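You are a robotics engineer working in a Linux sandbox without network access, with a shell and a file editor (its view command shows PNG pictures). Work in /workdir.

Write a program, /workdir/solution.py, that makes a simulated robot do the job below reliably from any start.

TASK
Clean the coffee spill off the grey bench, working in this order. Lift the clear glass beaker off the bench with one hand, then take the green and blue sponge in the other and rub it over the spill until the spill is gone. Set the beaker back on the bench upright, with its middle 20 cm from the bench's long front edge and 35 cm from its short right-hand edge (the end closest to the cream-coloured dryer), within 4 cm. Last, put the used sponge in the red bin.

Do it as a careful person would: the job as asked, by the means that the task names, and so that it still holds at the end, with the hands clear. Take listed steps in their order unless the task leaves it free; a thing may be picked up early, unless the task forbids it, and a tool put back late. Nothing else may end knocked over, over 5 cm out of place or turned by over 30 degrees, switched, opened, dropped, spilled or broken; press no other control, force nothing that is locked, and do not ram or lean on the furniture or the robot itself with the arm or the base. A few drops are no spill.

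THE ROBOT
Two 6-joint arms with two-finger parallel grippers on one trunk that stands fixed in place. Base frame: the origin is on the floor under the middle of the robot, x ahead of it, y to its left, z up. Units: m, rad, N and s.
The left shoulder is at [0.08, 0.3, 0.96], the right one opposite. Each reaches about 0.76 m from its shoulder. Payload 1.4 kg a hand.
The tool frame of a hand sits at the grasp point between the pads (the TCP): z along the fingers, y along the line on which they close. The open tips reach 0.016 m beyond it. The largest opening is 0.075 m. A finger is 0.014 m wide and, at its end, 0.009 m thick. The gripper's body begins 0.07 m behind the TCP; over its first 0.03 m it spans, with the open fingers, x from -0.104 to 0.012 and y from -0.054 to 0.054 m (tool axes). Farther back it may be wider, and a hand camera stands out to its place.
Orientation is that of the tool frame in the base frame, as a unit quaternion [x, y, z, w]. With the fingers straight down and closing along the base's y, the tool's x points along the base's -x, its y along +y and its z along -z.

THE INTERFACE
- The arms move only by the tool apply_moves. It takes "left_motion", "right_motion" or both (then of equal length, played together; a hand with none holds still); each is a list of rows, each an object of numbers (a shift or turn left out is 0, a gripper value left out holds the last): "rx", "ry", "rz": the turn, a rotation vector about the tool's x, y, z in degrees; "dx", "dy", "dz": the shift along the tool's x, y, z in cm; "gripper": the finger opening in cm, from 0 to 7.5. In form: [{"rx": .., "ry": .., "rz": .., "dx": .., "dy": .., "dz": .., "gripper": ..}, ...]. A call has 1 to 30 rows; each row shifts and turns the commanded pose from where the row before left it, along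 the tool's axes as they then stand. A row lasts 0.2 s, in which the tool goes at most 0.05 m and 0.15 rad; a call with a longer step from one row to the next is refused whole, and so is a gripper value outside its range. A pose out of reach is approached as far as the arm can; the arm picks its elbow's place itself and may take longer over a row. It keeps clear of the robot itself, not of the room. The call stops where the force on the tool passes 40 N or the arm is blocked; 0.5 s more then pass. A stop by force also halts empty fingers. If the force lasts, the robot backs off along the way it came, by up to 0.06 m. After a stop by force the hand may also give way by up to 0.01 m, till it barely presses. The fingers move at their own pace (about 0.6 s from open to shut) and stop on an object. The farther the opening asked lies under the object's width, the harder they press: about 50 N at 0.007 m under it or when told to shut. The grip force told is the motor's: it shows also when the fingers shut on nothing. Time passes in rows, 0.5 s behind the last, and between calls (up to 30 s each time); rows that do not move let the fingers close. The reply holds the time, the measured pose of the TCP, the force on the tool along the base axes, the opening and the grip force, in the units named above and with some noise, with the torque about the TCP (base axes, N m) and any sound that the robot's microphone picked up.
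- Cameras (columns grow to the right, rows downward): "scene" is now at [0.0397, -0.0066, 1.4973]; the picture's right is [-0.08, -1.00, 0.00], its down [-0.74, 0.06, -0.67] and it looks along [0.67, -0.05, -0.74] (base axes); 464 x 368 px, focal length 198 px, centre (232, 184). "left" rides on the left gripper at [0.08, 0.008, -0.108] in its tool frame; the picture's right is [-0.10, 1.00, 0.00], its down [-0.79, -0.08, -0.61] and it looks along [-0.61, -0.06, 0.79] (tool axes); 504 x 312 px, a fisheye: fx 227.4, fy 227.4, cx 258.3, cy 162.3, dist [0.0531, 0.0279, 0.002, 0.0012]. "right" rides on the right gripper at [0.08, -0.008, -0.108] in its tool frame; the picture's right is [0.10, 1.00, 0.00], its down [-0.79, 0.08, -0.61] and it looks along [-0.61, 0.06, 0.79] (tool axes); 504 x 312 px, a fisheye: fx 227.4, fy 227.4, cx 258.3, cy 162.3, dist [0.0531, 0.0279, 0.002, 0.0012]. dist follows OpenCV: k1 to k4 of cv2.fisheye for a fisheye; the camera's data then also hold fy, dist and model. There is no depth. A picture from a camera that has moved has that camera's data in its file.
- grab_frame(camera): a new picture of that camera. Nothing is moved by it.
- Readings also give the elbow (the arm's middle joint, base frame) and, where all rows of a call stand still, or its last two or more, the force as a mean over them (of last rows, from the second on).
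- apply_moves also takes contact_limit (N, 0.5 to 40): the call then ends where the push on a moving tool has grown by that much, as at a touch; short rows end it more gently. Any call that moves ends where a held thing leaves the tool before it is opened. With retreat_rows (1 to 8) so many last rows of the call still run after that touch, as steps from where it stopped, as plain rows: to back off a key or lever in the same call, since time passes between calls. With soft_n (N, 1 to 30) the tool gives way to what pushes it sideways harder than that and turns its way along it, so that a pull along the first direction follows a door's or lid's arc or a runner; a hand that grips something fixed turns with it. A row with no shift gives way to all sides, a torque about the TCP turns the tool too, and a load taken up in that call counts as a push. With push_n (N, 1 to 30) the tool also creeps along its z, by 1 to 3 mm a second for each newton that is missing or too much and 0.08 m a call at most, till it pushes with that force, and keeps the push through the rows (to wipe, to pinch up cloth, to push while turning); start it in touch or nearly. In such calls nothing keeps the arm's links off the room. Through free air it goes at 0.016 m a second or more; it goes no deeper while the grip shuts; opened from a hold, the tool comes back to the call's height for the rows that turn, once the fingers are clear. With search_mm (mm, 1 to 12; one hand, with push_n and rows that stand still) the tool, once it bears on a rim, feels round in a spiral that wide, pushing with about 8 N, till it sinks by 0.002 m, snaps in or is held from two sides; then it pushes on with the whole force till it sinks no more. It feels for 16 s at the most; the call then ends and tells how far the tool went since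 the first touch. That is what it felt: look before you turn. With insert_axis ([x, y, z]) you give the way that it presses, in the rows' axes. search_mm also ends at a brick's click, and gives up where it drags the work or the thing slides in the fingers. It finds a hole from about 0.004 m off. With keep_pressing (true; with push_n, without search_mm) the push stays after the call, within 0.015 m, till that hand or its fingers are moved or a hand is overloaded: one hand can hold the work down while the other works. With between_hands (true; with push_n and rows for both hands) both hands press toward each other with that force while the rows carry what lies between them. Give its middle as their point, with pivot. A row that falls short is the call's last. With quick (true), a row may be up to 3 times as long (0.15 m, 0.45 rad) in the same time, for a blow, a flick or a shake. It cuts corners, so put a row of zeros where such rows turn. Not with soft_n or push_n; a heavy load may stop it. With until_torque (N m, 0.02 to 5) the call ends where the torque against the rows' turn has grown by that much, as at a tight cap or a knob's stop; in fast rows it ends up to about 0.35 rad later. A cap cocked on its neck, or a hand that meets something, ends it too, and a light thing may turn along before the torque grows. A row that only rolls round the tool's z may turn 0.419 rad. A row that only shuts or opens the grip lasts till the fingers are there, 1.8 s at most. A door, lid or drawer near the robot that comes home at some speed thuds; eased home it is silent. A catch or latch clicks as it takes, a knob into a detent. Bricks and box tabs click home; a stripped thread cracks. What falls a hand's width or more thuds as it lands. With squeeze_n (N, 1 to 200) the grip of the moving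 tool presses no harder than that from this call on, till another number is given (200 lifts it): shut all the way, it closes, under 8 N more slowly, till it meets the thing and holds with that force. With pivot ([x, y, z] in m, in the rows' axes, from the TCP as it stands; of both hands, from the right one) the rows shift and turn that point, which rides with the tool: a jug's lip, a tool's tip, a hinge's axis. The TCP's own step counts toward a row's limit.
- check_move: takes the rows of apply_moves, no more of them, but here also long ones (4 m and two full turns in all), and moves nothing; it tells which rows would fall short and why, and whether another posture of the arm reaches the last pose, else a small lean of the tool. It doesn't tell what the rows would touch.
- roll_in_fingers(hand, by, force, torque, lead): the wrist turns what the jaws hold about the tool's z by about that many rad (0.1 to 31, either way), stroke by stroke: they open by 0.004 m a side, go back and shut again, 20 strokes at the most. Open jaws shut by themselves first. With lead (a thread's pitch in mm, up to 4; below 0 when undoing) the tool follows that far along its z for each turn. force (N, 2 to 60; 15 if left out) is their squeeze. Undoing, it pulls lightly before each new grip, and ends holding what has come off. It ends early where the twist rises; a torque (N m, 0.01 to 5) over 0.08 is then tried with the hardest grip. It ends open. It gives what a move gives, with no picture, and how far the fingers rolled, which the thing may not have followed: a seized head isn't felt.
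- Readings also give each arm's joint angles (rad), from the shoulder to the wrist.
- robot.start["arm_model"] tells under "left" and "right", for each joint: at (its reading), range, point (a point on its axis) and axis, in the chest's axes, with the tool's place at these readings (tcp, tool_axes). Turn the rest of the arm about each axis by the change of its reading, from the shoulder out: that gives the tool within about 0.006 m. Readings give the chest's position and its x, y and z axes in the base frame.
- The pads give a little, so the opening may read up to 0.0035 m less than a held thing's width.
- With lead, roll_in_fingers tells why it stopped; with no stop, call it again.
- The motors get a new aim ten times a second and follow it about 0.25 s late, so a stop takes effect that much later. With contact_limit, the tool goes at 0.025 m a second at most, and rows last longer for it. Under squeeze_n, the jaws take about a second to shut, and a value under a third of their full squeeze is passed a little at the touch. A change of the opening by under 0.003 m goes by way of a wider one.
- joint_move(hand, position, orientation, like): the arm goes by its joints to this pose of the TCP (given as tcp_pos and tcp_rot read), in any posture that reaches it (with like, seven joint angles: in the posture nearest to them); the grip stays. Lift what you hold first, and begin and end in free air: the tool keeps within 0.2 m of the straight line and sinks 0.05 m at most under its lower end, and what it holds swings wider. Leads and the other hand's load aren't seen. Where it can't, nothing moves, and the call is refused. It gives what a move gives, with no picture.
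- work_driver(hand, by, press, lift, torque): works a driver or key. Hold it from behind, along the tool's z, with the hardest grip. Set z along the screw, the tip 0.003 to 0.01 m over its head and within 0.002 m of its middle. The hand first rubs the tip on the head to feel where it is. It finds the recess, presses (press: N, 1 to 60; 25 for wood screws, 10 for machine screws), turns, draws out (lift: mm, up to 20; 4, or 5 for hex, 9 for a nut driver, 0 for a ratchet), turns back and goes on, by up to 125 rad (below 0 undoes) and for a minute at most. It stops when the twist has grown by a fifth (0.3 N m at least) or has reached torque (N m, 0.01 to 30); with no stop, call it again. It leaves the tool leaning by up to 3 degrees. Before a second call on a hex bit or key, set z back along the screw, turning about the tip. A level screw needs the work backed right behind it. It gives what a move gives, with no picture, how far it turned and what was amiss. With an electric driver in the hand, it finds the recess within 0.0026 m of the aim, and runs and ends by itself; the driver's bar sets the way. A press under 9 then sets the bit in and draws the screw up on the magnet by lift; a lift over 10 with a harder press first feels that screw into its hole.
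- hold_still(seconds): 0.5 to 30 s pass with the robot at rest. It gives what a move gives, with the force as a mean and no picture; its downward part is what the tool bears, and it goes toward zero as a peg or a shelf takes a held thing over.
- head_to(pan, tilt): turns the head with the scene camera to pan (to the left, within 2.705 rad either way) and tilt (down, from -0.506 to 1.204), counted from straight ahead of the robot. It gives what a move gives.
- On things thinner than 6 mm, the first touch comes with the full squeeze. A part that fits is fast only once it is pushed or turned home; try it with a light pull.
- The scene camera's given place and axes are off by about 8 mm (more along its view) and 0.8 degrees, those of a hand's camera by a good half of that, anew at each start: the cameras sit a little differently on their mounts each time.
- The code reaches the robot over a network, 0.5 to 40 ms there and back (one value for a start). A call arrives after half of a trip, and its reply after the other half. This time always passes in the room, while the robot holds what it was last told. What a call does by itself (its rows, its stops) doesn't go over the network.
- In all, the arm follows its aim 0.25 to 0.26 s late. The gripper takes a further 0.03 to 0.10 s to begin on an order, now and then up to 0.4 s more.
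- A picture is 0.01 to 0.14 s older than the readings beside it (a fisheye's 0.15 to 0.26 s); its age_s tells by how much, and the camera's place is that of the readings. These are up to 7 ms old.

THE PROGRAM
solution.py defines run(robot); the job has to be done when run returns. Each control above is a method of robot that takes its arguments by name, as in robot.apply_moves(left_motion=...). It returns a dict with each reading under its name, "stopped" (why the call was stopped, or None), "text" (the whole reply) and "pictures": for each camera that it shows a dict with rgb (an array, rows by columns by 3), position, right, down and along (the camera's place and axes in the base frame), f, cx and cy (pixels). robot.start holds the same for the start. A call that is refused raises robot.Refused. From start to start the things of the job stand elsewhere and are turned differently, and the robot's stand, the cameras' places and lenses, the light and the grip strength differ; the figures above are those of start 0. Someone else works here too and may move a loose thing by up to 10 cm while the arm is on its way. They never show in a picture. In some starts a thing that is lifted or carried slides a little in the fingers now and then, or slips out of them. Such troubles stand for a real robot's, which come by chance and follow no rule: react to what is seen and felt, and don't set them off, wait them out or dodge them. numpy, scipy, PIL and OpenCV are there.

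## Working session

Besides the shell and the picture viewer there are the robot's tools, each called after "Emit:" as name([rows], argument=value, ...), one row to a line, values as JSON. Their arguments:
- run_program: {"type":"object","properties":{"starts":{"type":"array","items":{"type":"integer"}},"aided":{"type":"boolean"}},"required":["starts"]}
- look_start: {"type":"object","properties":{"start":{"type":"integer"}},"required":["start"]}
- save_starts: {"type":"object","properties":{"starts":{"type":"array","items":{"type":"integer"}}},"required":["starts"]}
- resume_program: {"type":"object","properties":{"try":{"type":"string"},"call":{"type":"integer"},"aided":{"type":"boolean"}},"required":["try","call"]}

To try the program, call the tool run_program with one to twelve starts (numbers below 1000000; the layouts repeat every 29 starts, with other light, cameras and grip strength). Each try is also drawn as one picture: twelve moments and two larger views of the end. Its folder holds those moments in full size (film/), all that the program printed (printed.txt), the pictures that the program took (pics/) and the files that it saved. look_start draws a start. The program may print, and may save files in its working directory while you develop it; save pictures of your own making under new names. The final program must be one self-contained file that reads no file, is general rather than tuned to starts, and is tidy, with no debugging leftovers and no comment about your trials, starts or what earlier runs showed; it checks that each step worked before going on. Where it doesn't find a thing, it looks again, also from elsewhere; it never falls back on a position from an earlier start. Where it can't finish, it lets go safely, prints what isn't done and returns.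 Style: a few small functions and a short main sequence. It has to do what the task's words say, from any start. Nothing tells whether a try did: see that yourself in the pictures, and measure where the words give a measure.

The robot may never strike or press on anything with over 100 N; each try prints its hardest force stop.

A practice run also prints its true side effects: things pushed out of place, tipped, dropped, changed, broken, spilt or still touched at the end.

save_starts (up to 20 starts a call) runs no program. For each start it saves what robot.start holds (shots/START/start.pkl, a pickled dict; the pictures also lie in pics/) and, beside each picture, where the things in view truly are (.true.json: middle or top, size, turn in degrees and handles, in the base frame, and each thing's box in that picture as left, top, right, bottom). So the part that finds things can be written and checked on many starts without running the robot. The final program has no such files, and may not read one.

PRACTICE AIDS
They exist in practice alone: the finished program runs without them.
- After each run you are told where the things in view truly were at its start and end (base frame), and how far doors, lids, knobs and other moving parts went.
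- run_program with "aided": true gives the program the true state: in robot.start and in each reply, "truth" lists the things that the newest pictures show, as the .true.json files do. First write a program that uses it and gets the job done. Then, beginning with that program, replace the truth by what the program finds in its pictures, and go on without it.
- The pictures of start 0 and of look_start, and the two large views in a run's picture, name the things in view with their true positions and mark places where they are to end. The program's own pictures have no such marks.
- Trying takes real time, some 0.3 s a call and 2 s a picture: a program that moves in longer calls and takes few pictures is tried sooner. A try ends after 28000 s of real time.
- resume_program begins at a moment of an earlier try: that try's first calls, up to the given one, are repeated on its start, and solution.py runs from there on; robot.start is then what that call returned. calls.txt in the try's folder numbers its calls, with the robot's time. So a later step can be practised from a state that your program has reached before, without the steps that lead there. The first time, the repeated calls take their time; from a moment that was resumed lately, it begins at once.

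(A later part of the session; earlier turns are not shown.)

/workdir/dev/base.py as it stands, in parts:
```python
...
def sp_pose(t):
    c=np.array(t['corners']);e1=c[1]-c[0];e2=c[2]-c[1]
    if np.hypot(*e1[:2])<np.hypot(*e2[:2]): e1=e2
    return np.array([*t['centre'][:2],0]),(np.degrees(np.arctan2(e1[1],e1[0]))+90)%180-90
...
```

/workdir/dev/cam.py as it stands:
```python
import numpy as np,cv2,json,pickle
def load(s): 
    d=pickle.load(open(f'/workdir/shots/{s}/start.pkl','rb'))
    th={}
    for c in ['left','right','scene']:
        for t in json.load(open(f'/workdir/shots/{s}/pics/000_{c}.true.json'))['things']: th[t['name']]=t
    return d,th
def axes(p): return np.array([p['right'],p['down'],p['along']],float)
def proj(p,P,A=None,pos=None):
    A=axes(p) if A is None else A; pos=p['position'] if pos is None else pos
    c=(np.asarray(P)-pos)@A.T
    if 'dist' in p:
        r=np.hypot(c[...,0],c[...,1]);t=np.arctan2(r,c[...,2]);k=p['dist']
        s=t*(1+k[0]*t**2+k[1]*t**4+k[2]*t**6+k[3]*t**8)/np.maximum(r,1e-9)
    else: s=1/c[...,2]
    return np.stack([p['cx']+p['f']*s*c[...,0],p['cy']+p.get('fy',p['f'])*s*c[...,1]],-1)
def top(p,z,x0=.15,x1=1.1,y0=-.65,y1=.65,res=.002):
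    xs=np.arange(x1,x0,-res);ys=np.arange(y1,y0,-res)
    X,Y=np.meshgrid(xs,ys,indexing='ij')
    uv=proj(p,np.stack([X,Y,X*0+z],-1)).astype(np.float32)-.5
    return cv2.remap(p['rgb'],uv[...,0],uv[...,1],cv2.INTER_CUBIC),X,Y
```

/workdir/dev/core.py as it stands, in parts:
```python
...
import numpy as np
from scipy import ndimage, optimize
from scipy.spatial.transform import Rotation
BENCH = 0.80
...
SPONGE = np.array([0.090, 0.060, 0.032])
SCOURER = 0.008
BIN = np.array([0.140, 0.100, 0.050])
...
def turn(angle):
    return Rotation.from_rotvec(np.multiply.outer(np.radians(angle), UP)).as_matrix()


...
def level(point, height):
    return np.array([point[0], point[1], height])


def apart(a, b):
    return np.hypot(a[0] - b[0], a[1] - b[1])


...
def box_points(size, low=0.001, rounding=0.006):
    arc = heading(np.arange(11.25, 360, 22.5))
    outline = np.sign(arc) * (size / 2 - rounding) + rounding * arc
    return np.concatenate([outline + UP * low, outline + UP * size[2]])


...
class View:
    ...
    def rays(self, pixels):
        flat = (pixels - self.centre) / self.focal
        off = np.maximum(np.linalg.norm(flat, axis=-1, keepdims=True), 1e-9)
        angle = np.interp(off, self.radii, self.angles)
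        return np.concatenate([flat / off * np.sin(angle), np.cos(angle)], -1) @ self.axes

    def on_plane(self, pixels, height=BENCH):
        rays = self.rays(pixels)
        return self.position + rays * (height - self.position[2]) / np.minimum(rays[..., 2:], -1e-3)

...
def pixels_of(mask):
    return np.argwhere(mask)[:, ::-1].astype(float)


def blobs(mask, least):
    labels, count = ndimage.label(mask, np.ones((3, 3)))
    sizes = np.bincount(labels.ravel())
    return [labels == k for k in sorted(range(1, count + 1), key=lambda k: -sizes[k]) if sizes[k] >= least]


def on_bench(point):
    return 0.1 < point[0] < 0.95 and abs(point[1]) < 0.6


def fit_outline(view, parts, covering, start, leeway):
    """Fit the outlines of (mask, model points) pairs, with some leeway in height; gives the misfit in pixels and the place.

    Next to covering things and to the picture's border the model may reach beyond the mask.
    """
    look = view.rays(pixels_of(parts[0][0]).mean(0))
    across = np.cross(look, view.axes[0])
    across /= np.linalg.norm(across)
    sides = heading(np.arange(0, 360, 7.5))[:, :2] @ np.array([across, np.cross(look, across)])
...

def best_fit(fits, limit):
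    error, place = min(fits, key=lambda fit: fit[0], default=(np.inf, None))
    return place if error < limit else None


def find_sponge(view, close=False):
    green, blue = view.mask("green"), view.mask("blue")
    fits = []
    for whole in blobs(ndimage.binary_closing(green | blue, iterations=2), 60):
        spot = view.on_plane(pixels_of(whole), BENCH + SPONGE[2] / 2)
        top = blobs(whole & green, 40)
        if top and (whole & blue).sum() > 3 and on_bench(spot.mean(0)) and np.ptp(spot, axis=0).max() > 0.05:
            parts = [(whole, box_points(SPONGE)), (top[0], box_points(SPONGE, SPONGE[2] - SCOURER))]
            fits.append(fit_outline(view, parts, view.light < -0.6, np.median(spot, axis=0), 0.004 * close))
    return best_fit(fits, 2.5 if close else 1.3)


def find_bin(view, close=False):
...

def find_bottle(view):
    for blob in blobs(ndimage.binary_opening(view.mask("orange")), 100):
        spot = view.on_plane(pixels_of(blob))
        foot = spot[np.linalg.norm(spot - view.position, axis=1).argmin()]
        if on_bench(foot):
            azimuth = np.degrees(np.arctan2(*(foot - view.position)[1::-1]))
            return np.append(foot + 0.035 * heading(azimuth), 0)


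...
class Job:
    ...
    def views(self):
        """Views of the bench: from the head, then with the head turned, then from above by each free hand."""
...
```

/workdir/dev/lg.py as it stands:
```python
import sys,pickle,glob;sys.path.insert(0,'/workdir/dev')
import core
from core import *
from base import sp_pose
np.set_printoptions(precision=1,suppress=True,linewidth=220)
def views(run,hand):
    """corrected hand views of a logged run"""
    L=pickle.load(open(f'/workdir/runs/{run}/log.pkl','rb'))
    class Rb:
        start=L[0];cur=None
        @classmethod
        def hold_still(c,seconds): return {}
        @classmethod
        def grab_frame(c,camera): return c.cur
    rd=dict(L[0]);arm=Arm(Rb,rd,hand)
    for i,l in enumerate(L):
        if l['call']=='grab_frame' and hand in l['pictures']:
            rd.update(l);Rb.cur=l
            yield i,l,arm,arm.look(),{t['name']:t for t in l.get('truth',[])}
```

View /workdir/v/s17.png

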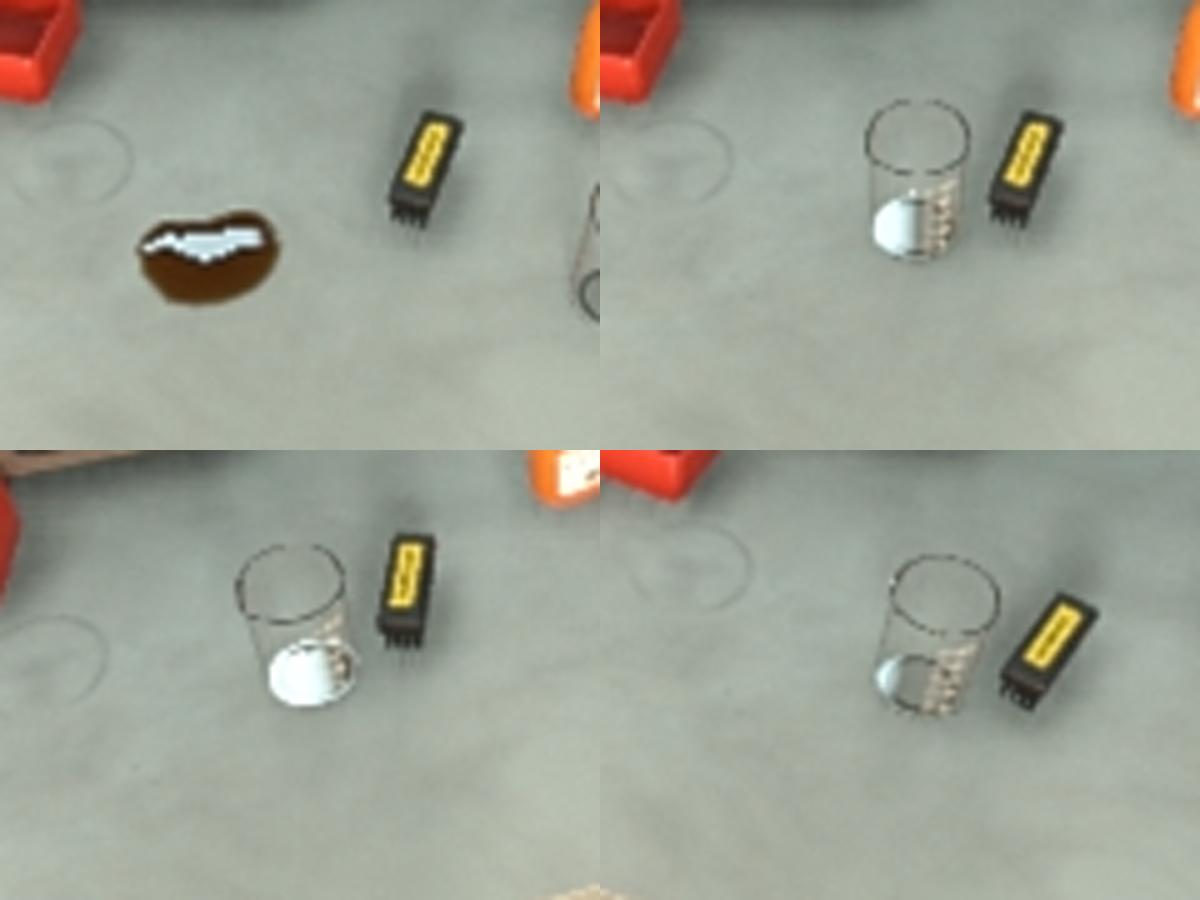

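```bash
cd /workdir && sed -n '128,142p' runs/013_start17/calls.txt | cut -c1-260; python3 - <<'EOF'
import pickle,numpy as np
L=pickle.load(open('/workdir/runs/013_start17/log.pkl','rb'))
for i in list(range(132,142))+list(range(146,156)):
    l=L[i];print(i,l['call'],l['time'],l['left_tcp_pos'],l['left_joint angles'],l['left_wrist_force'])
print(L[135]['args']);print(L[136]['args']);print(L[136]['text']);print(L[139]['text'])
EOF
```

```text
128 218.0 s apply_moves
129 219.2 s apply_moves
130 223.5 s apply_moves
131 223.6 s grab_frame
132 227.6 s apply_moves
133 228.6 s hold_still
134 228.7 s grab_frame
135 231.3 s apply_moves
136 232.9 s apply_moves
137 234.1 s apply_moves
138 236.6 s hold_still
139 237.4 s apply_moves
140 239.9 s hold_still
141 240.8 s apply_moves
142 243.4 s apply_moves
132 apply_moves 227.6 [0.7326, 0.2515, 0.9431] [0.148, 0.867, 0.0, 1.255, -0.079, 2.129, 1.515] [-4.7, 1.8, -0.6]
133 hold_still 228.6 [0.7326, 0.2515, 0.943] [0.148, 0.867, 0.0, 1.255, -0.079, 2.129, 1.515] [-4.7, 1.5, 0.7]
134 grab_frame 228.6 [0.7326, 0.2515, 0.943] [0.148, 0.867, 0.0, 1.255, -0.079, 2.129, 1.515] [-4.7, 1.5, 0.7]
135 apply_moves 231.3 [0.7801, 0.2377, 0.9365] [0.185, 1.241, 0.0, 0.531, 0.3, 2.251, 1.356] [-16.9, 3.9, 0.0]
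136 apply_moves 232.9 [0.7757, 0.2358, 0.9034] [0.19, 1.26, 0.0, 0.59, 0.267, 2.257, 1.353] [-4.6, 1.4, -2.1]
137 apply_moves 234.1 [0.7834, 0.2332, 0.961] [0.192, 1.258, 0.0, 0.429, 0.346, 2.258, 1.353] [-1.0, 1.1, 1.4]
138 hold_still 236.6 [0.7735, 0.2349, 0.9133] [0.192, 1.278, 0.0, 0.497, 0.367, 2.258, 1.353] [-35.9, 7.5, -4.7]
139 apply_moves 237.4 [0.7703, 0.2363, 0.8906] [0.19, 1.311, 0.0, 0.485, 0.391, 2.257, 1.353] [14.3, -3.9, -2.3]
140 hold_still 239.9 [0.7735, 0.2357, 0.8976] [0.19, 1.306, 0.0, 0.487, 0.368, 2.257, 1.353] [14.9, -1.9, -1.8]
141 apply_moves 240.8 [0.7706, 0.236, 0.9058] [0.192, 1.279, 0.0, 0.504, 0.384, 2.257, 1.353] [-4.3, 0.9, -1.9]
146 apply_moves 252.8 [0.7386, 0.2501, 0.9604] [0.145, 0.857, 0.0, 1.257, -0.138, 2.112, 1.503] [-7.0, 1.2, 0.0]
147 hold_still 253.8 [0.7386, 0.2501, 0.9604] [0.145, 0.857, 0.0, 1.257, -0.138, 2.112, 1.503] [-6.5, 1.2, -0.1]
148 grab_frame 253.8 [0.7386, 0.2501, 0.9604] [0.145, 0.857, 0.0, 1.257, -0.138, 2.112, 1.503] [-6.5, 1.2, -0.1]
149 apply_moves 256.1 [0.7769, 0.2377, 0.9437] [0.147, 1.127, 0.0, 0.719, 0.248, 2.084, 1.55] [-4.6, 2.2, -1.7]
150 apply_moves 257.2 [0.7822, 0.2367, 0.9407] [0.147, 1.157, 0.0, 0.684, 0.236, 2.084, 1.55] [2.1, 0.0, 1.6]
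151 apply_moves 258.3 [0.7767, 0.2372, 0.9033] [0.147, 1.173, 0.0, 0.77, 0.176, 2.084, 1.55] [7.5, -0.2, -0.9]
152 apply_moves 259.7 [0.7807, 0.2345, 0.9434] [0.15, 1.152, 0.0, 0.681, 0.25, 2.084, 1.552] [-8.0, 1.1, -1.3]
153 hold_still 262.2 [0.7807, 0.2343, 0.9436] [0.15, 1.152, 0.0, 0.681, 0.25, 2.084, 1.552] [-7.9, 1.1, -0.6]
154 apply_moves 263.4 [0.7791, 0.2344, 0.9661] [0.152, 1.14, 0.0, 0.616, 0.328, 2.084, 1.552] [-9.2, 1.4, -0.8]
155 apply_moves 265.9 [0.7791, 0.2342, 0.9663] [0.152, 1.14, 0.0, 0.614, 0.328, 2.084, 1.552] [-9.0, 1.7, -1.6]
{'left_motion': [{'dx': np.float64(0.6465139066776064), 'dy': np.float64(-0.14860551891223042), 'dz': np.float64(0.6897305514908189), 'rx': np.float64(-0.46329512633701825), 'ry': np.float64(-0.9595318934247583), 'rz': np.float64(2.425438027455388)}, {'dx': np.float64(0.6509742932918432), 'dy': np.float64(-0.18160180152559685), 'dz': np.float64(0.6775288337734315), 'rx': np.float64(-0.46329512633701825), 'ry': np.float64(-0.9595318934247583), 'rz': np.float64(2.425438027455388)}, {'dx': np.float64(0.6538293466961547), 'dy': np.float64(-0.21465294117309605), 'dz': np.float64(0.6649987711892122), 'rx': np.float64(-0.46329512633701825), 'ry': np.float64(-0.9595318934247583), 'rz': np.float64(2.425438027455388)}, {'dx': np.float64(0.6550729643489738), 'dy': np.float64(-0.24768829260751996), 'dz': np.float64(0.6521671461540847), 'rx': np.float64(-0.46329512633701825), 'ry': np.float64(-0.9595318934247583), 'rz': np.float64(2.425438027455388)}, {'dx': np.float64(0.6547024880764084), 'dy': np.float64(-0.2806372443282192), 'dz': np.float64(0.6390613856594429), 'rx': np.float64(-0.46329512633701825), 'ry': np.float64(-0.9595318934247583), 'rz': np.float64(2.425438027455388)}, {}]}
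{'left_motion': [{'dx': np.float64(0.43237531674933044), 'dy': np.float64(0.5007972293933232), 'dz': np.float64(0.10081787394566248), 'rx': np.float64(0.0), 'ry': np.float64(0.0), 'rz': np.float64(0.0)}, {'dx': np.float64(0.43237531674933044), 'dy': np.float64(0.5007972293933232), 'dz': np.float64(0.10081787394566248), 'rx': np.float64(0.0), 'ry': np.float64(0.0), 'rz': np.float64(0.0)}, {}]}
time: 232.9
left_tcp_pos: [0.7757, 0.2358, 0.9034]
left_tcp_rot: [-0.588, 0.595, -0.112, 0.536]
left_wrist_force: [-4.6, 1.4, -2.1]
left_torque: [0.02, 0.01, -0.01]
left_gripper_width: 0.0451
left_grasp_force: 4.6
left_joint angles: [0.19, 1.26, 0.0, 0.59, 0.267, 2.257, 1.353]
left_elbow: [0.327, 0.2492, 1.0414]
right_tcp_pos: [0.2015, -0.5825, 0.9804]
right_tcp_rot: [0.543, 0.831, -0.054, 0.103]
right_wrist_force: [-0.1, 1.9, -0.6]
right_torque: [0.02, 0.02, -0.03]
right_gripper_width: 0.0751
right_grasp_force: 0.0
right_joint angles: [-1.119, 0.119, 0.0, 1.684, 1.107, 1.559, 0.042]
right_elbow: [0.0825, -0.345, 1.2199]
left joints allow a turn about the tool's z of: [0.175, -0.698]
chest position: [-0.0001, -0.0001, 0.9598]
chest axes: [[1.0, 0.0, 0.0], [0.0, 1.0, 0.0], [0.0, 0.0, 1.0]]
head pan, tilt: [0.002, 0.901]
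time: 237.4
left_tcp_pos: [0.7703, 0.2363, 0.8906]
left_tcp_rot: [-0.588, 0.615, -0.087, 0.518]
left_wrist_force: [14.3, -3.9, -2.3]
left_torque: [0.0, 0.12, 0.05]
left_gripper_width: 0.0451
left_grasp_force: 5.2
left_joint angles: [0.19, 1.311, 0.0, 0.485, 0.391, 2.257, 1.353]
left_elbow: [0.3314, 0.2501, 1.0275]
right_tcp_pos: [0.2017, -0.5824, 0.9804]
right_tcp_rot: [0.543, 0.831, -0.054, 0.103]
right_wrist_force: [0.5, 0.6, 0.0]
right_torque: [0.0, 0.0, 0.02]
right_gripper_width: 0.0751
right_grasp_force: 0.0
right_joint angles: [-1.117, 0.119, 0.0, 1.684, 1.107, 1.559, 0.042]
right_elbow: [0.0825, -0.345, 1.2199]
left joints allow a turn about the tool's z of: [0.175, -0.698]
chest position: [-0.0001, -0.0001, 0.9598]
chest axes: [[1.0, 0.0, 0.0], [0.0, 1.0, 0.0], [0.0, 0.0, 1.0]]
head pan, tilt: [0.002, 0.901]
stops so far: 1, the hardest at 40 N
stopped in row 2 (left hand): the force on the tool passed its limit at 40 N (the readings are from after the stop); the commanded pose is now the measured one
```

```bash
cd /workdir/dev && cp core.py core_v3.py && python3 - <<'EOF'
s=open('core.py').read()
a=s.index('def fit_outline');b=s.index('def best_fit')
new='''def outside(points, corners):
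    """Signed distance of points from the convex hull of the corners."""
    sides = spatial.ConvexHull(corners, qhull_options="QJ").equations
    return (points @ sides[:, :2].T + sides[:, 2]).max(1)


def fit_outline(view, parts, covering, start, leeway):
    """Fit (mask, model points) pairs by their outlines, with some leeway in height; gives the misfit in pixels and the place.

    Next to covering things and to the picture's border the model may reach beyond the mask.
    """
    look = view.rays(pixels_of(parts[0][0]).mean(0))
    across = np.linalg.svd(look[None])[2][1:]
    covering = ndimage.binary_opening(covering & ~parts[0][0], np.ones((3, 3)))
    covering = ndimage.binary_dilation(covering, np.ones((3, 3)), iterations=3, border_value=1)

    def flatten(rays):
        return view.focal[0] * rays @ across.T / np.maximum(rays @ look, 0.02)[:, None]

    outlines, free = [], []
    for mask, _ in parts:
        rim = mask & ~ndimage.binary_erosion(mask)
        outline = flatten(view.rays(pixels_of(rim)))
        convex = outside(outline, outline) > -2
        outlines.append(outline[convex])
        free.extend(~covering[rim][convex])

    def misfit(x):
        origin = np.array([x[0], x[1], BENCH + leeway * x[2]]) - view.position
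        gaps = 0.45 + np.concatenate([outside(outline, flatten(model @ turn(x[3]).T + origin))
                                      for outline, (_, model) in zip(outlines, parts)])
        return np.where(free, gaps, np.maximum(gaps, 0))

    def costs(x):
        return np.append(misfit(x) * np.sqrt(20 / len(free)), [x[2], *(x[:2] - start[:2]) / 0.05])

    fits = [optimize.least_squares(costs, [*start[:2], 0, yaw], x_scale=[0.003, 0.003, 1, 3], loss="soft_l1",
                                   f_scale=0.4, max_nfev=40) for yaw in (0, 45, 90, 135)]
    best = min(fits, key=lambda fit: fit.cost).x
    error = np.abs(misfit(best)).sum() / sum(free) if np.mean(free) > 0.25 else np.inf
    return error, best * [1, 1, leeway, 1] + [0, 0, BENCH, 0]


'''
s=s[:a]+new+s[b:]
s=s.replace("from scipy import ndimage, optimize","from scipy import ndimage, optimize, spatial").replace("0.004 * close","0.012 * close")
open('core.py','w').write(s)
EOF
cat > t22.py <<'EOF'
# cache corrected hand views with truth
from lg import *
import os
out=[]
for d in sorted(glob.glob('/workdir/runs/*')):
    run=os.path.basename(d)
    if not os.path.exists(d+'/log.pkl') or int(run[:3])<10: continue
    try:
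        for i,l,arm,v,th in views(run,'left'):
            out.append((run,i,l.get('where',['']*3),v,th,arm.tcp,arm.axes,arm.width,arm.reach.lean.copy()))
    except Exception as e: print(run,e)
pickle.dump(out,open('/tmp/hv.pkl','wb'));print(len(out))
EOF
cat > t23.py <<'EOF'
from lg import *
import time,core_v3
hv=pickle.load(open('/tmp/hv.pkl','rb'))
last=[]
def bf(f,l): last[:]=[min([x[0] for x in f],default=9)];return min(f,key=lambda x:x[0],default=(0,None))[1]
core.best_fit=core_v3.best_fit=bf
seen={}
for run,i,w,v,th,tcp,ax,width,lean in hv:
    o='%s %3d %-10s'%(run,i,w[0][:10])
    if sys.argv[1]=='s' and width>.07 and 'sponge' in th:
        c,az=sp_pose(th['sponge'])
        for m in (core_v3,core):
            t0=time.time();p=m.find_sponge(v,True)
            if p is not None:o+=' | %-20s yaw %5.1f err %.2f'%((p[:3]-level(c,.8))*1000,(p[3]-az+90)%180-90,last[0])
        print(o,'%.1fs'%(time.time()-t0))
    if sys.argv[1]=='b' and 'reject bin' in th and w[0]=='bin_sponge':
        seen[run]=seen.get(run,0)+1
        if seen[run]>4: continue
        t=th['reject bin']
        for m in (core_v3,core):
            t0=time.time();p=m.find_bin(v,True)
            if p is not None:o+=' | %-20s yaw %5.1f err %.2f'%((p[:3]-level(t['centre'],.8))*1000,(p[3]-t['yaw'])%180-90,last[0])
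        print(o,'d %.2f'%apart(t['centre'],tcp),'held dz',(th['sponge']['centre'][2]-tcp[2]).round(3)*1000 if 'sponge' in th else '','%.1fs'%(time.time()-t0))
EOF
python3 t22.py && python3 t23.py b && python3 t23.py s
```

```text
87
010_start11  59 bin_sponge | [ 19.8   5.6 -24.8]  yaw   2.8 err 0.56 | [ 13.4  -0.4 -20.7]  yaw   0.2 err 0.27 d 0.06 held dz 9.0 0.4s
010_start11  70 bin_sponge | [ 13.3   0.5 -29.3]  yaw   0.2 err 0.24 | [ 11.1  -2.2 -26.2]  yaw   0.4 err 0.31 d 0.06 held dz 4.0 0.2s
010_start11  81 bin_sponge | [ 12.7  -1.5 -19. ]  yaw  -1.4 err 0.65 | [ 14.4  -0.6 -18.6]  yaw   0.5 err 0.28 d 0.06 held dz 9.0 0.2s
010_start11  83 bin_sponge | [ 15.8  -2.3 -20.9]  yaw   0.6 err 0.18 | [ 15.6  -1.6 -20.7]  yaw   0.4 err 0.27 d 0.04 held dz 8.0 0.3s
010_start4  54 bin_sponge | [ 4.5 -2.9  1.2]     yaw  -1.2 err 0.30 | [ 4.7 -2.   1.2]     yaw  -0.4 err 0.55 d 0.06 held dz -15.0 0.3s
010_start4  56 bin_sponge | [5.4 0.1 0.1]        yaw   0.3 err 1.07 | [ 4.2 -0.   0.7]     yaw  -0.1 err 0.39 d 0.03 held dz -15.0 0.4s
013_start1  60 bin_sponge | [ 4.1  3.2 -6.1]     yaw  -0.6 err 0.62 | [ 2.3  2.9 -4.5]     yaw  -0.1 err 0.28 d 0.07 held dz -10.0 0.2s
013_start1  63 bin_sponge | [ 1.9 -0.4  0. ]     yaw  -0.0 err inf | [-14.9 -25.1  -3.3]  yaw   1.0 err 0.81 d 0.01 held dz -11.0 0.2s
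013_start1  72 bin_sponge | [ 3.4  3.4 -5.6]     yaw   0.3 err 0.49 | [ 1.4  3.  -3.5]     yaw   0.4 err 0.32 d 0.06 held dz -11.0 0.2s
013_start1  75 bin_sponge | [ 1.9 -0.6  0. ]     yaw   0.2 err inf | [-12.1 -20.6  -3.3]  yaw   0.8 err 0.79 d 0.01 held dz -11.0 0.3s
013_start11  61 bin_sponge | [ 14.5   4.6 -22.6]  yaw  -1.6 err inf | [ 14.9   3.  -21.9]  yaw   0.1 err 0.20 d 0.10 held dz 7.0 0.4s
013_start11  70 bin_sponge | [ 13.8   3.9 -22.2]  yaw  -2.4 err inf | [ 14.3   1.5 -21. ]  yaw   0.0 err 0.23 d 0.09 held dz 8.0 0.3s
013_start11  79 bin_sponge | [ 13.    3.  -21.6]  yaw  -2.0 err inf | [ 14.6   2.8 -21.9]  yaw   0.1 err 0.22 d 0.09 held dz 8.0 0.3s
013_start11  88 bin_sponge | [ 13.5   2.  -20.5]  yaw  -1.7 err inf | [ 14.6   1.2 -20.3]  yaw   0.3 err 0.37 d 0.10 held dz 8.0 0.4s
013_start16  60 bin_sponge | [ 4.8 -3.1  0.6]     yaw   0.9 err 0.43 | [ 3.7 -3.4  0.3]     yaw   0.2 err 0.42 d 0.09 held dz -31.0 0.3s
013_start16  63 bin_sponge | [ 2.6 -4.4  0.8]     yaw  -0.8 err 0.63 | [ 2.2 -3.7  0.6]     yaw  -0.1 err 0.37 d 0.03 held dz -32.0 0.2s
013_start17 121 bin_sponge | [-2.7 -3.1 19.3]     yaw   1.7 err 0.45 | [-4.1 -1.8 19.9]     yaw   0.1 err 0.41 d 0.06 held dz -24.0 0.3s
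013_start17 125 bin_sponge | [ 10.3 -45.2  56.9]  yaw  89.8 err inf | [  9.9 -45.1  57.4]  yaw -89.9 err 0.28 d 0.02 held dz -29.0 0.2s
013_start17 134 bin_sponge | [-5.  -6.4 20.4]     yaw   1.3 err 0.38 | [ -7.9 -11.5  23.6]  yaw   0.7 err 0.44 d 0.06 held dz -27.0 0.3s
013_start17 148 bin_sponge | [-5.1 -6.2 21.2]     yaw   0.4 err 0.55 | [ -9.3 -14.3  25.6]  yaw   0.1 err 0.43 d 0.06 held dz -27.0 0.3s
013_start19  70 bin_sponge | [-0.9 -4.3  0.7]     yaw   1.4 err inf | [-0.6 -0.4  2.5]     yaw  -0.3 err 0.25 d 0.06 held dz -21.0 0.3s
013_start19  79 bin_sponge | [-0.1 -4.5  0.9]     yaw   1.2 err inf | [-0.3 -0.8  2.7]     yaw  -0.3 err 0.25 d 0.06 held dz -21.0 0.3s
013_start19  88 bin_sponge | [ 1.5 -4.6 -0.1]     yaw   0.1 err inf | [-0.6  0.6  2.8]     yaw  -0.4 err 0.24 d 0.06 held dz -21.0 0.3s
013_start19  97 bin_sponge | [ 2.2 -6.3 -0.9]     yaw   0.1 err inf | [-0.3 -0.8  2.5]     yaw  -0.4 err 0.24 d 0.06 held dz -21.0 0.3s
013_start7  63 bin_sponge | [ 7.2 -2.5 -1.8]     yaw   4.6 err 3.56 | [ 1.4 -4.1  3.1]     yaw   0.3 err 0.30 d 0.06 held dz -18.0 0.3s
013_start7  72 bin_sponge | [ 4.1 -4.1 -0.7]     yaw   0.5 err 0.57 | [ 2.4 -3.2  1.5]     yaw   0.2 err 0.28 d 0.06 held dz -22.0 0.2s
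013_start7  75 bin_sponge | [ 2.3 -0.7  2.3]     yaw   1.6 err 0.63 | [2.  0.5 3.7]        yaw   1.5 err 0.40 d 0.02 held dz -16.0 0.2s
010_start11  21 take_spong | [ 2.7 11.8 -7.7]     yaw   1.7 err 0.74 | [ 1.3 11.5 -6.3]     yaw   0.9 err 0.51 0.2s
010_start11  24 take_spong | [ 3.7 12.3 -9.8]     yaw   1.4 err 0.87 | [ 3.3 12.3 -9.4]     yaw   0.8 err 0.77 0.3s
010_start4  20 take_spong | [-0.   5.8  4.9]     yaw  -1.3 err 1.06 | [0.1 5.6 5.1]        yaw  -0.5 err 1.28 0.3s
010_start4  22 take_spong | [-0.5  4.   4.1]     yaw  -1.6 err 1.09 | [-0.3  4.8  4.9]     yaw  -1.1 err 1.41 0.3s
010_start7  20 take_spong | [-5.  -4.9 -0.4]     yaw  -0.7 err 0.82 | [-4.9 -5.8  1.2]     yaw  -0.3 err 0.98 0.2s
010_start7  23 take_spong | [-5.6 -5.9 -0.4]     yaw  -0.6 err 0.96 | [-6.  -6.2  0.4]     yaw  -0.6 err 0.99 0.3s
010_start7  33 take_spong | [-4.3 -4.4  0.3]     yaw  -0.1 err 0.82 | [-4.3 -5.1  1.6]     yaw  -0.0 err 0.82 0.3s
010_start7  35 take_spong | [-4.9 -5.1 -0.8]     yaw   0.3 err 0.93 | [-5.2 -5.9  0.2]     yaw   0.3 err 0.96 0.4s
010_start7  45 take_spong | [-4.2 -4.9 -0.1]     yaw  -0.5 err 0.75 | [-4.  -5.7  1.2]     yaw  -0.3 err 0.82 0.4s
010_start7  47 take_spong | [-5.4 -5.9 -0.8]     yaw   0.1 err 1.07 | [-5.6 -6.4  0.2]     yaw   0.0 err 1.14 0.4s
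010_start7  58 take_spong | [-4.4 -5.2 -0. ]     yaw  -0.4 err 0.81 | [-4.4 -6.   1.1]     yaw  -0.1 err 0.88 0.3s
010_start7  61 take_spong | [-5.4 -6.1 -1.1]     yaw   0.1 err 1.08 | [-5.8 -6.9  0. ]     yaw   0.1 err 1.15 0.2s
013_start1  21 take_spong | [-0.9  3.4  2.7]     yaw  -0.3 err 0.85 | [-1.2  2.1  4.5]     yaw  -0.1 err 1.11 0.2s
013_start1  24 take_spong | [-1.1  4.3  2.9]     yaw   0.1 err 1.01 | [-1.5  3.5  4.1]     yaw  -0.2 err 1.19 0.3s
013_start11  22 take_spong | [ 3.4 11.3 -8.8]     yaw   0.5 err 0.71 | [ 1.1 11.5 -6. ]     yaw   0.6 err 0.52 0.2s
013_start11  26 take_spong | [  5.2  12.  -10.5]  yaw   1.2 err 0.78 | [ 4.6 12.2 -9.9]     yaw   0.9 err 0.79 0.2s
013_start16  22 take_spong | [-5.2 -3.8  5.9]     yaw   0.8 err 0.81 | [-6.  -4.2  6.9]     yaw  -0.1 err 0.76 0.2s
013_start16  25 take_spong | [-6.  -4.3  5.6]     yaw   1.2 err 0.70 | [-6.9 -4.7  6. ]     yaw   0.5 err 1.01 0.2s
013_start17  23 take_spong | [-1.6  4.2  7.3]     yaw   0.8 err 0.64 | [-2.   5.4  8.8]     yaw  -0.3 err 0.97 0.3s
013_start17  26 take_spong | [-1.9  1.9  7.3]     yaw  -0.2 err 0.87 | [-2.3  3.   8.7]     yaw  -0.6 err 0.97 0.2s
013_start19  31 take_spong | [-3.7 -4.1  8.1]     yaw   0.2 err 0.76 | [-4.7 -3.6  9.5]     yaw  -0.1 err 0.91 0.2s
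013_start19  35 take_spong | [-1.9 -3.1  6.3]     yaw  -0.6 err 0.98 | [-2.7 -2.9  7.3]     yaw  -0.5 err 1.03 0.3s
013_start7  22 take_spong | [-4.5 -4.7  0.6]     yaw  -1.0 err 0.70 | [-4.3 -5.4  1.7]     yaw  -0.8 err 0.81 0.3s
013_start7  25 take_spong | [-5.4 -5.5 -0.6]     yaw  -0.4 err 0.98 | [-5.6 -6.3  0.6]     yaw  -0.4 err 0.99 0.2s
```

```bash
cd /workdir/dev && python3 - <<'EOF'
s=open('core.py').read()
a=s.index('def fit_outline');b=s.index('def find_bottle')
new='''def fit_outline(view, parts, covering, spot, near):
    """Fit (mask, model points) pairs by their outlines; gives the misfit in pixels and the place.

    The model may reach on behind covering things and the picture's border. A close view comes with the place
    near which the thing is expected, and gives its height too.
    """
    look = view.rays(pixels_of(parts[0][0]).mean(0))
    across = np.linalg.svd(look[None])[2][1:]
    covering = ndimage.binary_opening(covering & ~parts[0][0], np.ones((3, 3)))
    covering = ndimage.binary_dilation(covering, np.ones((3, 3)), iterations=3, border_value=1)

    def flatten(rays):
        return view.focal[0] * rays @ across.T / np.maximum(rays @ look, 0.02)[:, None]

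    outlines, free = [], []
    for mask, _ in parts:
        rim = mask & ~ndimage.binary_erosion(mask)
        outline = flatten(view.rays(pixels_of(rim)))
        convex = outside(outline, outline) > -2
        outlines.append(outline[convex])
        free.extend(~covering[rim][convex])

    def misfit(place):
        gaps = 0.45 + np.concatenate([outside(outline, flatten(model @ turn(place[3]).T + place[:3] - view.position))
                                      for outline, (_, model) in zip(outlines, parts)])
        return np.where(free, gaps, np.maximum(gaps, 0))

    starts = [[*spot[:2], BENCH, yaw] for yaw in (0, 45, 90, 135)] + ([] if near is None else [near])
    spread = [1, 1, 0.0002] if near is None else [0.02, 0.02, 0.012]

    def costs(place):
        return np.append(np.arcsinh(misfit(place)) * np.sqrt(20 / len(free)), (place - starts[-1])[:3] / spread)

    fits = [optimize.least_squares(costs, start, x_scale=[0.003, 0.003, 0.003, 3], max_nfev=40) for start in starts]
    place = min(fits, key=lambda fit: fit.cost).x
    return np.abs(misfit(place)).sum() / sum(free) if np.mean(free) > 0.25 else np.inf, place


def best_fit(fits, limit):
    error, place = min(fits, key=lambda fit: fit[0], default=(np.inf, None))
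    return place if error < limit else None


def find_sponge(view, near=None):
    green, blue = view.mask("green"), view.mask("blue")
    fits = []
    for whole in blobs(ndimage.binary_closing(green | blue, iterations=2), 60):
        spot = view.on_plane(pixels_of(whole), BENCH + SPONGE[2] / 2)
        top = blobs(whole & green, 40)
        if top and (whole & blue).sum() > 3 and on_bench(spot.mean(0)) and np.ptp(spot, axis=0).max() > 0.05:
            parts = [(whole, box_points(SPONGE)), (top[0], box_points(SPONGE, SPONGE[2] - SCOURER))]
            fits.append(fit_outline(view, parts, view.light < -0.6, np.median(spot, axis=0), near))
    return best_fit(fits, 1.3 if near is None else 2.5)


def find_bin(view, near=None):
    covering = (view.light < -0.6) | (view.light > 0.25) | view.mask("green") | view.mask("blue")
    fits = []
    for whole in blobs(ndimage.binary_closing(view.mask("red")), 150):
        spot = view.on_plane(pixels_of(whole), BENCH + BIN[2] / 2)
        if on_bench(np.median(spot, axis=0)) and np.ptp(spot, axis=0).max() > 0.07:
            fits.append(fit_outline(view, [(whole, box_points(BIN))], covering, np.median(spot, axis=0), near))
    return best_fit(fits, 1.8 if near is None else 2.5)


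'''
s=s[:a]+new+s[b:]
open('core.py','w').write(s)
t=open('t23.py').read()
t=t.replace("p=m.find_sponge(v,True)","p=m.find_sponge(v,True if m is core_v3 else np.array([c[0]+.008,c[1]-.008,.8,az+3]))")
t=t.replace("p=m.find_bin(v,True)","p=m.find_bin(v,True if m is core_v3 else np.array([t['centre'][0]+.008,t['centre'][1]+.008,.8,t['yaw']+93]))")
open('t23.py','w').write(t)
EOF
python3 t23.py b && python3 t23.py s; cat t19.py
```

```text
010_start11  59 bin_sponge | [ 19.8   5.6 -24.8]  yaw   2.8 err 0.56 | [ 13.2  -0.7 -20.4]  yaw   0.2 err 0.27 d 0.06 held dz 9.0 0.2s
010_start11  70 bin_sponge | [ 13.3   0.5 -29.3]  yaw   0.2 err 0.24 | [ 10.9  -2.4 -25.9]  yaw   0.4 err 0.32 d 0.06 held dz 4.0 0.4s
010_start11  81 bin_sponge | [ 12.7  -1.5 -19. ]  yaw  -1.4 err 0.65 | [ 14.2  -0.9 -18.4]  yaw   0.5 err 0.28 d 0.06 held dz 9.0 0.3s
010_start11  83 bin_sponge | [ 15.8  -2.3 -20.9]  yaw   0.6 err 0.18 | [ 15.5  -1.7 -20.6]  yaw   0.4 err 0.27 d 0.04 held dz 8.0 0.2s
010_start4  54 bin_sponge | [ 4.5 -2.9  1.2]     yaw  -1.2 err 0.30 | [ 4.7 -2.   1.2]     yaw  -0.4 err 0.55 d 0.06 held dz -15.0 0.3s
010_start4  56 bin_sponge | [5.4 0.1 0.1]        yaw   0.3 err 1.07 | [ 4.2 -0.   0.6]     yaw  -0.1 err 0.39 d 0.03 held dz -15.0 0.4s
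013_start1  60 bin_sponge | [ 4.1  3.2 -6.1]     yaw  -0.6 err 0.62 | [ 2.3  2.9 -4.5]     yaw  -0.1 err 0.28 d 0.07 held dz -10.0 0.4s
013_start1  63 bin_sponge | [ 1.9 -0.4  0. ]     yaw  -0.0 err inf | [ 1.6  3.2 -3.2]     yaw   0.6 err 0.28 d 0.01 held dz -11.0 0.3s
013_start1  72 bin_sponge | [ 3.4  3.4 -5.6]     yaw   0.3 err 0.49 | [ 1.4  3.  -3.5]     yaw   0.4 err 0.32 d 0.06 held dz -11.0 0.4s
013_start1  75 bin_sponge | [ 1.9 -0.6  0. ]     yaw   0.2 err inf | [ 1.6  2.7 -3.1]     yaw   0.5 err 0.30 d 0.01 held dz -11.0 0.3s
013_start11  61 bin_sponge | [ 14.5   4.6 -22.6]  yaw  -1.6 err inf | [ 14.5   2.6 -21.6]  yaw   0.1 err 0.20 d 0.10 held dz 7.0 0.3s
013_start11  70 bin_sponge | [ 13.8   3.9 -22.2]  yaw  -2.4 err inf | [ 14.    1.1 -20.7]  yaw   0.1 err 0.23 d 0.09 held dz 8.0 0.3s
013_start11  79 bin_sponge | [ 13.    3.  -21.6]  yaw  -2.0 err inf | [ 14.2   2.4 -21.6]  yaw   0.1 err 0.22 d 0.09 held dz 8.0 0.3s
013_start11  88 bin_sponge | [ 13.5   2.  -20.5]  yaw  -1.7 err inf | [ 14.2   0.7 -20. ]  yaw   0.3 err 0.37 d 0.10 held dz 8.0 0.3s
013_start16  60 bin_sponge | [ 4.8 -3.1  0.6]     yaw   0.9 err 0.43 | [ 3.7 -3.4  0.3]     yaw   0.2 err 0.41 d 0.09 held dz -31.0 0.3s
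013_start16  63 bin_sponge | [ 2.6 -4.4  0.8]     yaw  -0.8 err 0.63 | [ 2.2 -3.7  0.6]     yaw  -0.1 err 0.37 d 0.03 held dz -32.0 0.4s
013_start17 121 bin_sponge | [-2.7 -3.1 19.3]     yaw   1.7 err 0.45 | [-3.8 -1.1 19.7]     yaw   0.0 err 0.41 d 0.06 held dz -24.0 0.4s
013_start17 125 bin_sponge | [ 10.3 -45.2  56.9]  yaw  89.8 err inf | [-0.  -5.  30.9]     yaw  -0.0 err 4.95 d 0.02 held dz -29.0 0.3s
013_start17 134 bin_sponge | [-5.  -6.4 20.4]     yaw   1.3 err 0.38 | [-5.2 -4.9 20.4]     yaw   0.6 err 0.49 d 0.06 held dz -27.0 0.5s
013_start17 148 bin_sponge | [-5.1 -6.2 21.2]     yaw   0.4 err 0.55 | [-5.4 -4.4 20.6]     yaw  -0.2 err 0.47 d 0.06 held dz -27.0 0.6s
013_start19  70 bin_sponge | [-0.9 -4.3  0.7]     yaw   1.4 err inf | [-0.6 -0.2  2.5]     yaw  -0.3 err 0.25 d 0.06 held dz -21.0 0.2s
013_start19  79 bin_sponge | [-0.1 -4.5  0.9]     yaw   1.2 err inf | [-0.3 -0.5  2.7]     yaw  -0.3 err 0.25 d 0.06 held dz -21.0 0.3s
013_start19  88 bin_sponge | [ 1.5 -4.6 -0.1]     yaw   0.1 err inf | [-0.6  0.9  2.8]     yaw  -0.4 err 0.24 d 0.06 held dz -21.0 0.3s
013_start19  97 bin_sponge | [ 2.2 -6.3 -0.9]     yaw   0.1 err inf | [-0.3 -0.6  2.5]     yaw  -0.4 err 0.25 d 0.06 held dz -21.0 0.2s
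013_start7  63 bin_sponge | [ 7.2 -2.5 -1.8]     yaw   4.6 err 3.56 | [ 1.4 -4.1  3.1]     yaw   0.3 err 0.30 d 0.06 held dz -18.0 0.3s
013_start7  72 bin_sponge | [ 4.1 -4.1 -0.7]     yaw   0.5 err 0.57 | [ 2.4 -3.1  1.5]     yaw   0.2 err 0.28 d 0.06 held dz -22.0 0.3s
013_start7  75 bin_sponge | [ 2.3 -0.7  2.3]     yaw   1.6 err 0.63 | [1.9 0.6 3.8]        yaw   1.4 err 0.40 d 0.02 held dz -16.0 0.3s
010_start11  21 take_spong | [ 2.7 11.8 -7.7]     yaw   1.7 err 0.74 | [ 1.3 11.5 -6.2]     yaw   0.9 err 0.49 0.3s
010_start11  24 take_spong | [ 3.7 12.3 -9.8]     yaw   1.4 err 0.87 | [ 3.5 12.1 -9.5]     yaw   0.8 err 0.75 0.5s
010_start4  20 take_spong | [-0.   5.8  4.9]     yaw  -1.3 err 1.06 | [-0.1  6.3  5.8]     yaw  -0.7 err 1.23 0.6s
010_start4  22 take_spong | [-0.5  4.   4.1]     yaw  -1.6 err 1.09 | [-0.3  5.5  5.5]     yaw  -1.3 err 1.35 0.4s
010_start7  20 take_spong | [-5.  -4.9 -0.4]     yaw  -0.7 err 0.82 | [-4.9 -6.2  1.9]     yaw  -0.3 err 0.92 0.7s
010_start7  23 take_spong | [-5.6 -5.9 -0.4]     yaw  -0.6 err 0.96 | [-6.  -5.9  0.4]     yaw  -0.7 err 0.96 0.8s
010_start7  33 take_spong | [-4.3 -4.4  0.3]     yaw  -0.1 err 0.82 | [-4.3 -5.2  1.9]     yaw  -0.0 err 0.79 0.5s
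010_start7  35 take_spong | [-4.9 -5.1 -0.8]     yaw   0.3 err 0.93 | [-5.2 -5.7  0.3]     yaw   0.2 err 0.94 0.6s
010_start7  45 take_spong | [-4.2 -4.9 -0.1]     yaw  -0.5 err 0.75 | [-4.  -5.8  1.4]     yaw  -0.4 err 0.79 0.5s
010_start7  47 take_spong | [-5.4 -5.9 -0.8]     yaw   0.1 err 1.07 | [-5.7 -6.4  0.4]     yaw  -0.0 err 1.10 0.5s
010_start7  58 take_spong | [-4.4 -5.2 -0. ]     yaw  -0.4 err 0.81 | [-4.4 -6.2  1.6]     yaw  -0.1 err 0.83 0.5s
010_start7  61 take_spong | [-5.4 -6.1 -1.1]     yaw   0.1 err 1.08 | [-5.8 -6.8  0.3]     yaw   0.0 err 1.11 0.5s
013_start1  21 take_spong | [-0.9  3.4  2.7]     yaw  -0.3 err 0.85 | [-1.3  1.8  5.2]     yaw  -0.1 err 1.06 0.6s
013_start1  24 take_spong | [-1.1  4.3  2.9]     yaw   0.1 err 1.01 | [-1.6  3.5  4.5]     yaw  -0.2 err 1.15 0.4s
013_start11  22 take_spong | [ 3.4 11.3 -8.8]     yaw   0.5 err 0.71 | [ 1.1 11.5 -5.9]     yaw   0.6 err 0.50 0.5s
013_start11  26 take_spong | [  5.2  12.  -10.5]  yaw   1.2 err 0.78 | [  4.9  12.  -10. ]  yaw   0.7 err 0.77 0.6s
013_start16  22 take_spong | [-5.2 -3.8  5.9]     yaw   0.8 err 0.81 | [-5.7 -4.1  6.7]     yaw  -0.1 err 0.75 0.4s
013_start16  25 take_spong | [-6.  -4.3  5.6]     yaw   1.2 err 0.70 | [-6.8 -4.7  6. ]     yaw   0.5 err 1.00 0.4s
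013_start17  23 take_spong | [-1.6  4.2  7.3]     yaw   0.8 err 0.64 | [-1.9  5.5  9.1]     yaw  -0.3 err 0.93 0.7s
013_start17  26 take_spong | [-1.9  1.9  7.3]     yaw  -0.2 err 0.87 | [-2.3  3.1  9. ]     yaw  -0.6 err 0.93 0.6s
013_start19  31 take_spong | [-3.7 -4.1  8.1]     yaw   0.2 err 0.76 | [-4.8 -3.5  9.9]     yaw  -0.1 err 0.85 0.9s
013_start19  35 take_spong | [-1.9 -3.1  6.3]     yaw  -0.6 err 0.98 | [-2.5 -2.8  7.4]     yaw  -0.5 err 0.98 0.5s
013_start7  22 take_spong | [-4.5 -4.7  0.6]     yaw  -1.0 err 0.70 | [-4.3 -5.5  2. ]     yaw  -0.8 err 0.78 0.6s
013_start7  25 take_spong | [-5.4 -5.5 -0.6]     yaw  -0.4 err 0.98 | [-5.7 -6.2  0.8]     yaw  -0.4 err 0.96 0.9s
from lg import *
from cam import load
last=[];cb=core.best_fit
def bf(f,l): last[:]=sorted([round(x[0],1) for x in f]);return cb(f,l)
core.best_fit=bf
E=[]
for s in list(range(15))+[44]+list(range(16,39)):
    d,th=load(s);v=View(d['pictures']['scene'])
    o=f'{s:2d}';e=[]
    for k in range(2):
        if k:
            w=find_lean(v,np.zeros(3));v.axes=Rotation.from_rotvec(w).apply(v.axes);o+=' | lean %s'%np.degrees(w)
        for n,f in(('sponge',find_sponge),('reject bin',find_bin),('lab beaker',find_beaker)):
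            p=f(v);x=np.full(2,np.nan) if p is None else (p[:2]-th[n]['centre'][:2])*1000
            e.append(x);o+=' %s'%x.round()
            if not k and n!='lab beaker':o+=str([float(a) for a in last])
    E.append(e);print(o)
E=np.array(E);E[abs(E)>60]=np.nan
print(np.nanmean(E,0).T);print(np.nanstd(E,0).T)
print(np.nanstd(E[:,0]-E[:,2],0),np.nanstd(E[:,3]-E[:,5],0),np.nanstd(E[:,1]-E[:,2],0),np.nanstd(E[:,4]-E[:,5],0))
```

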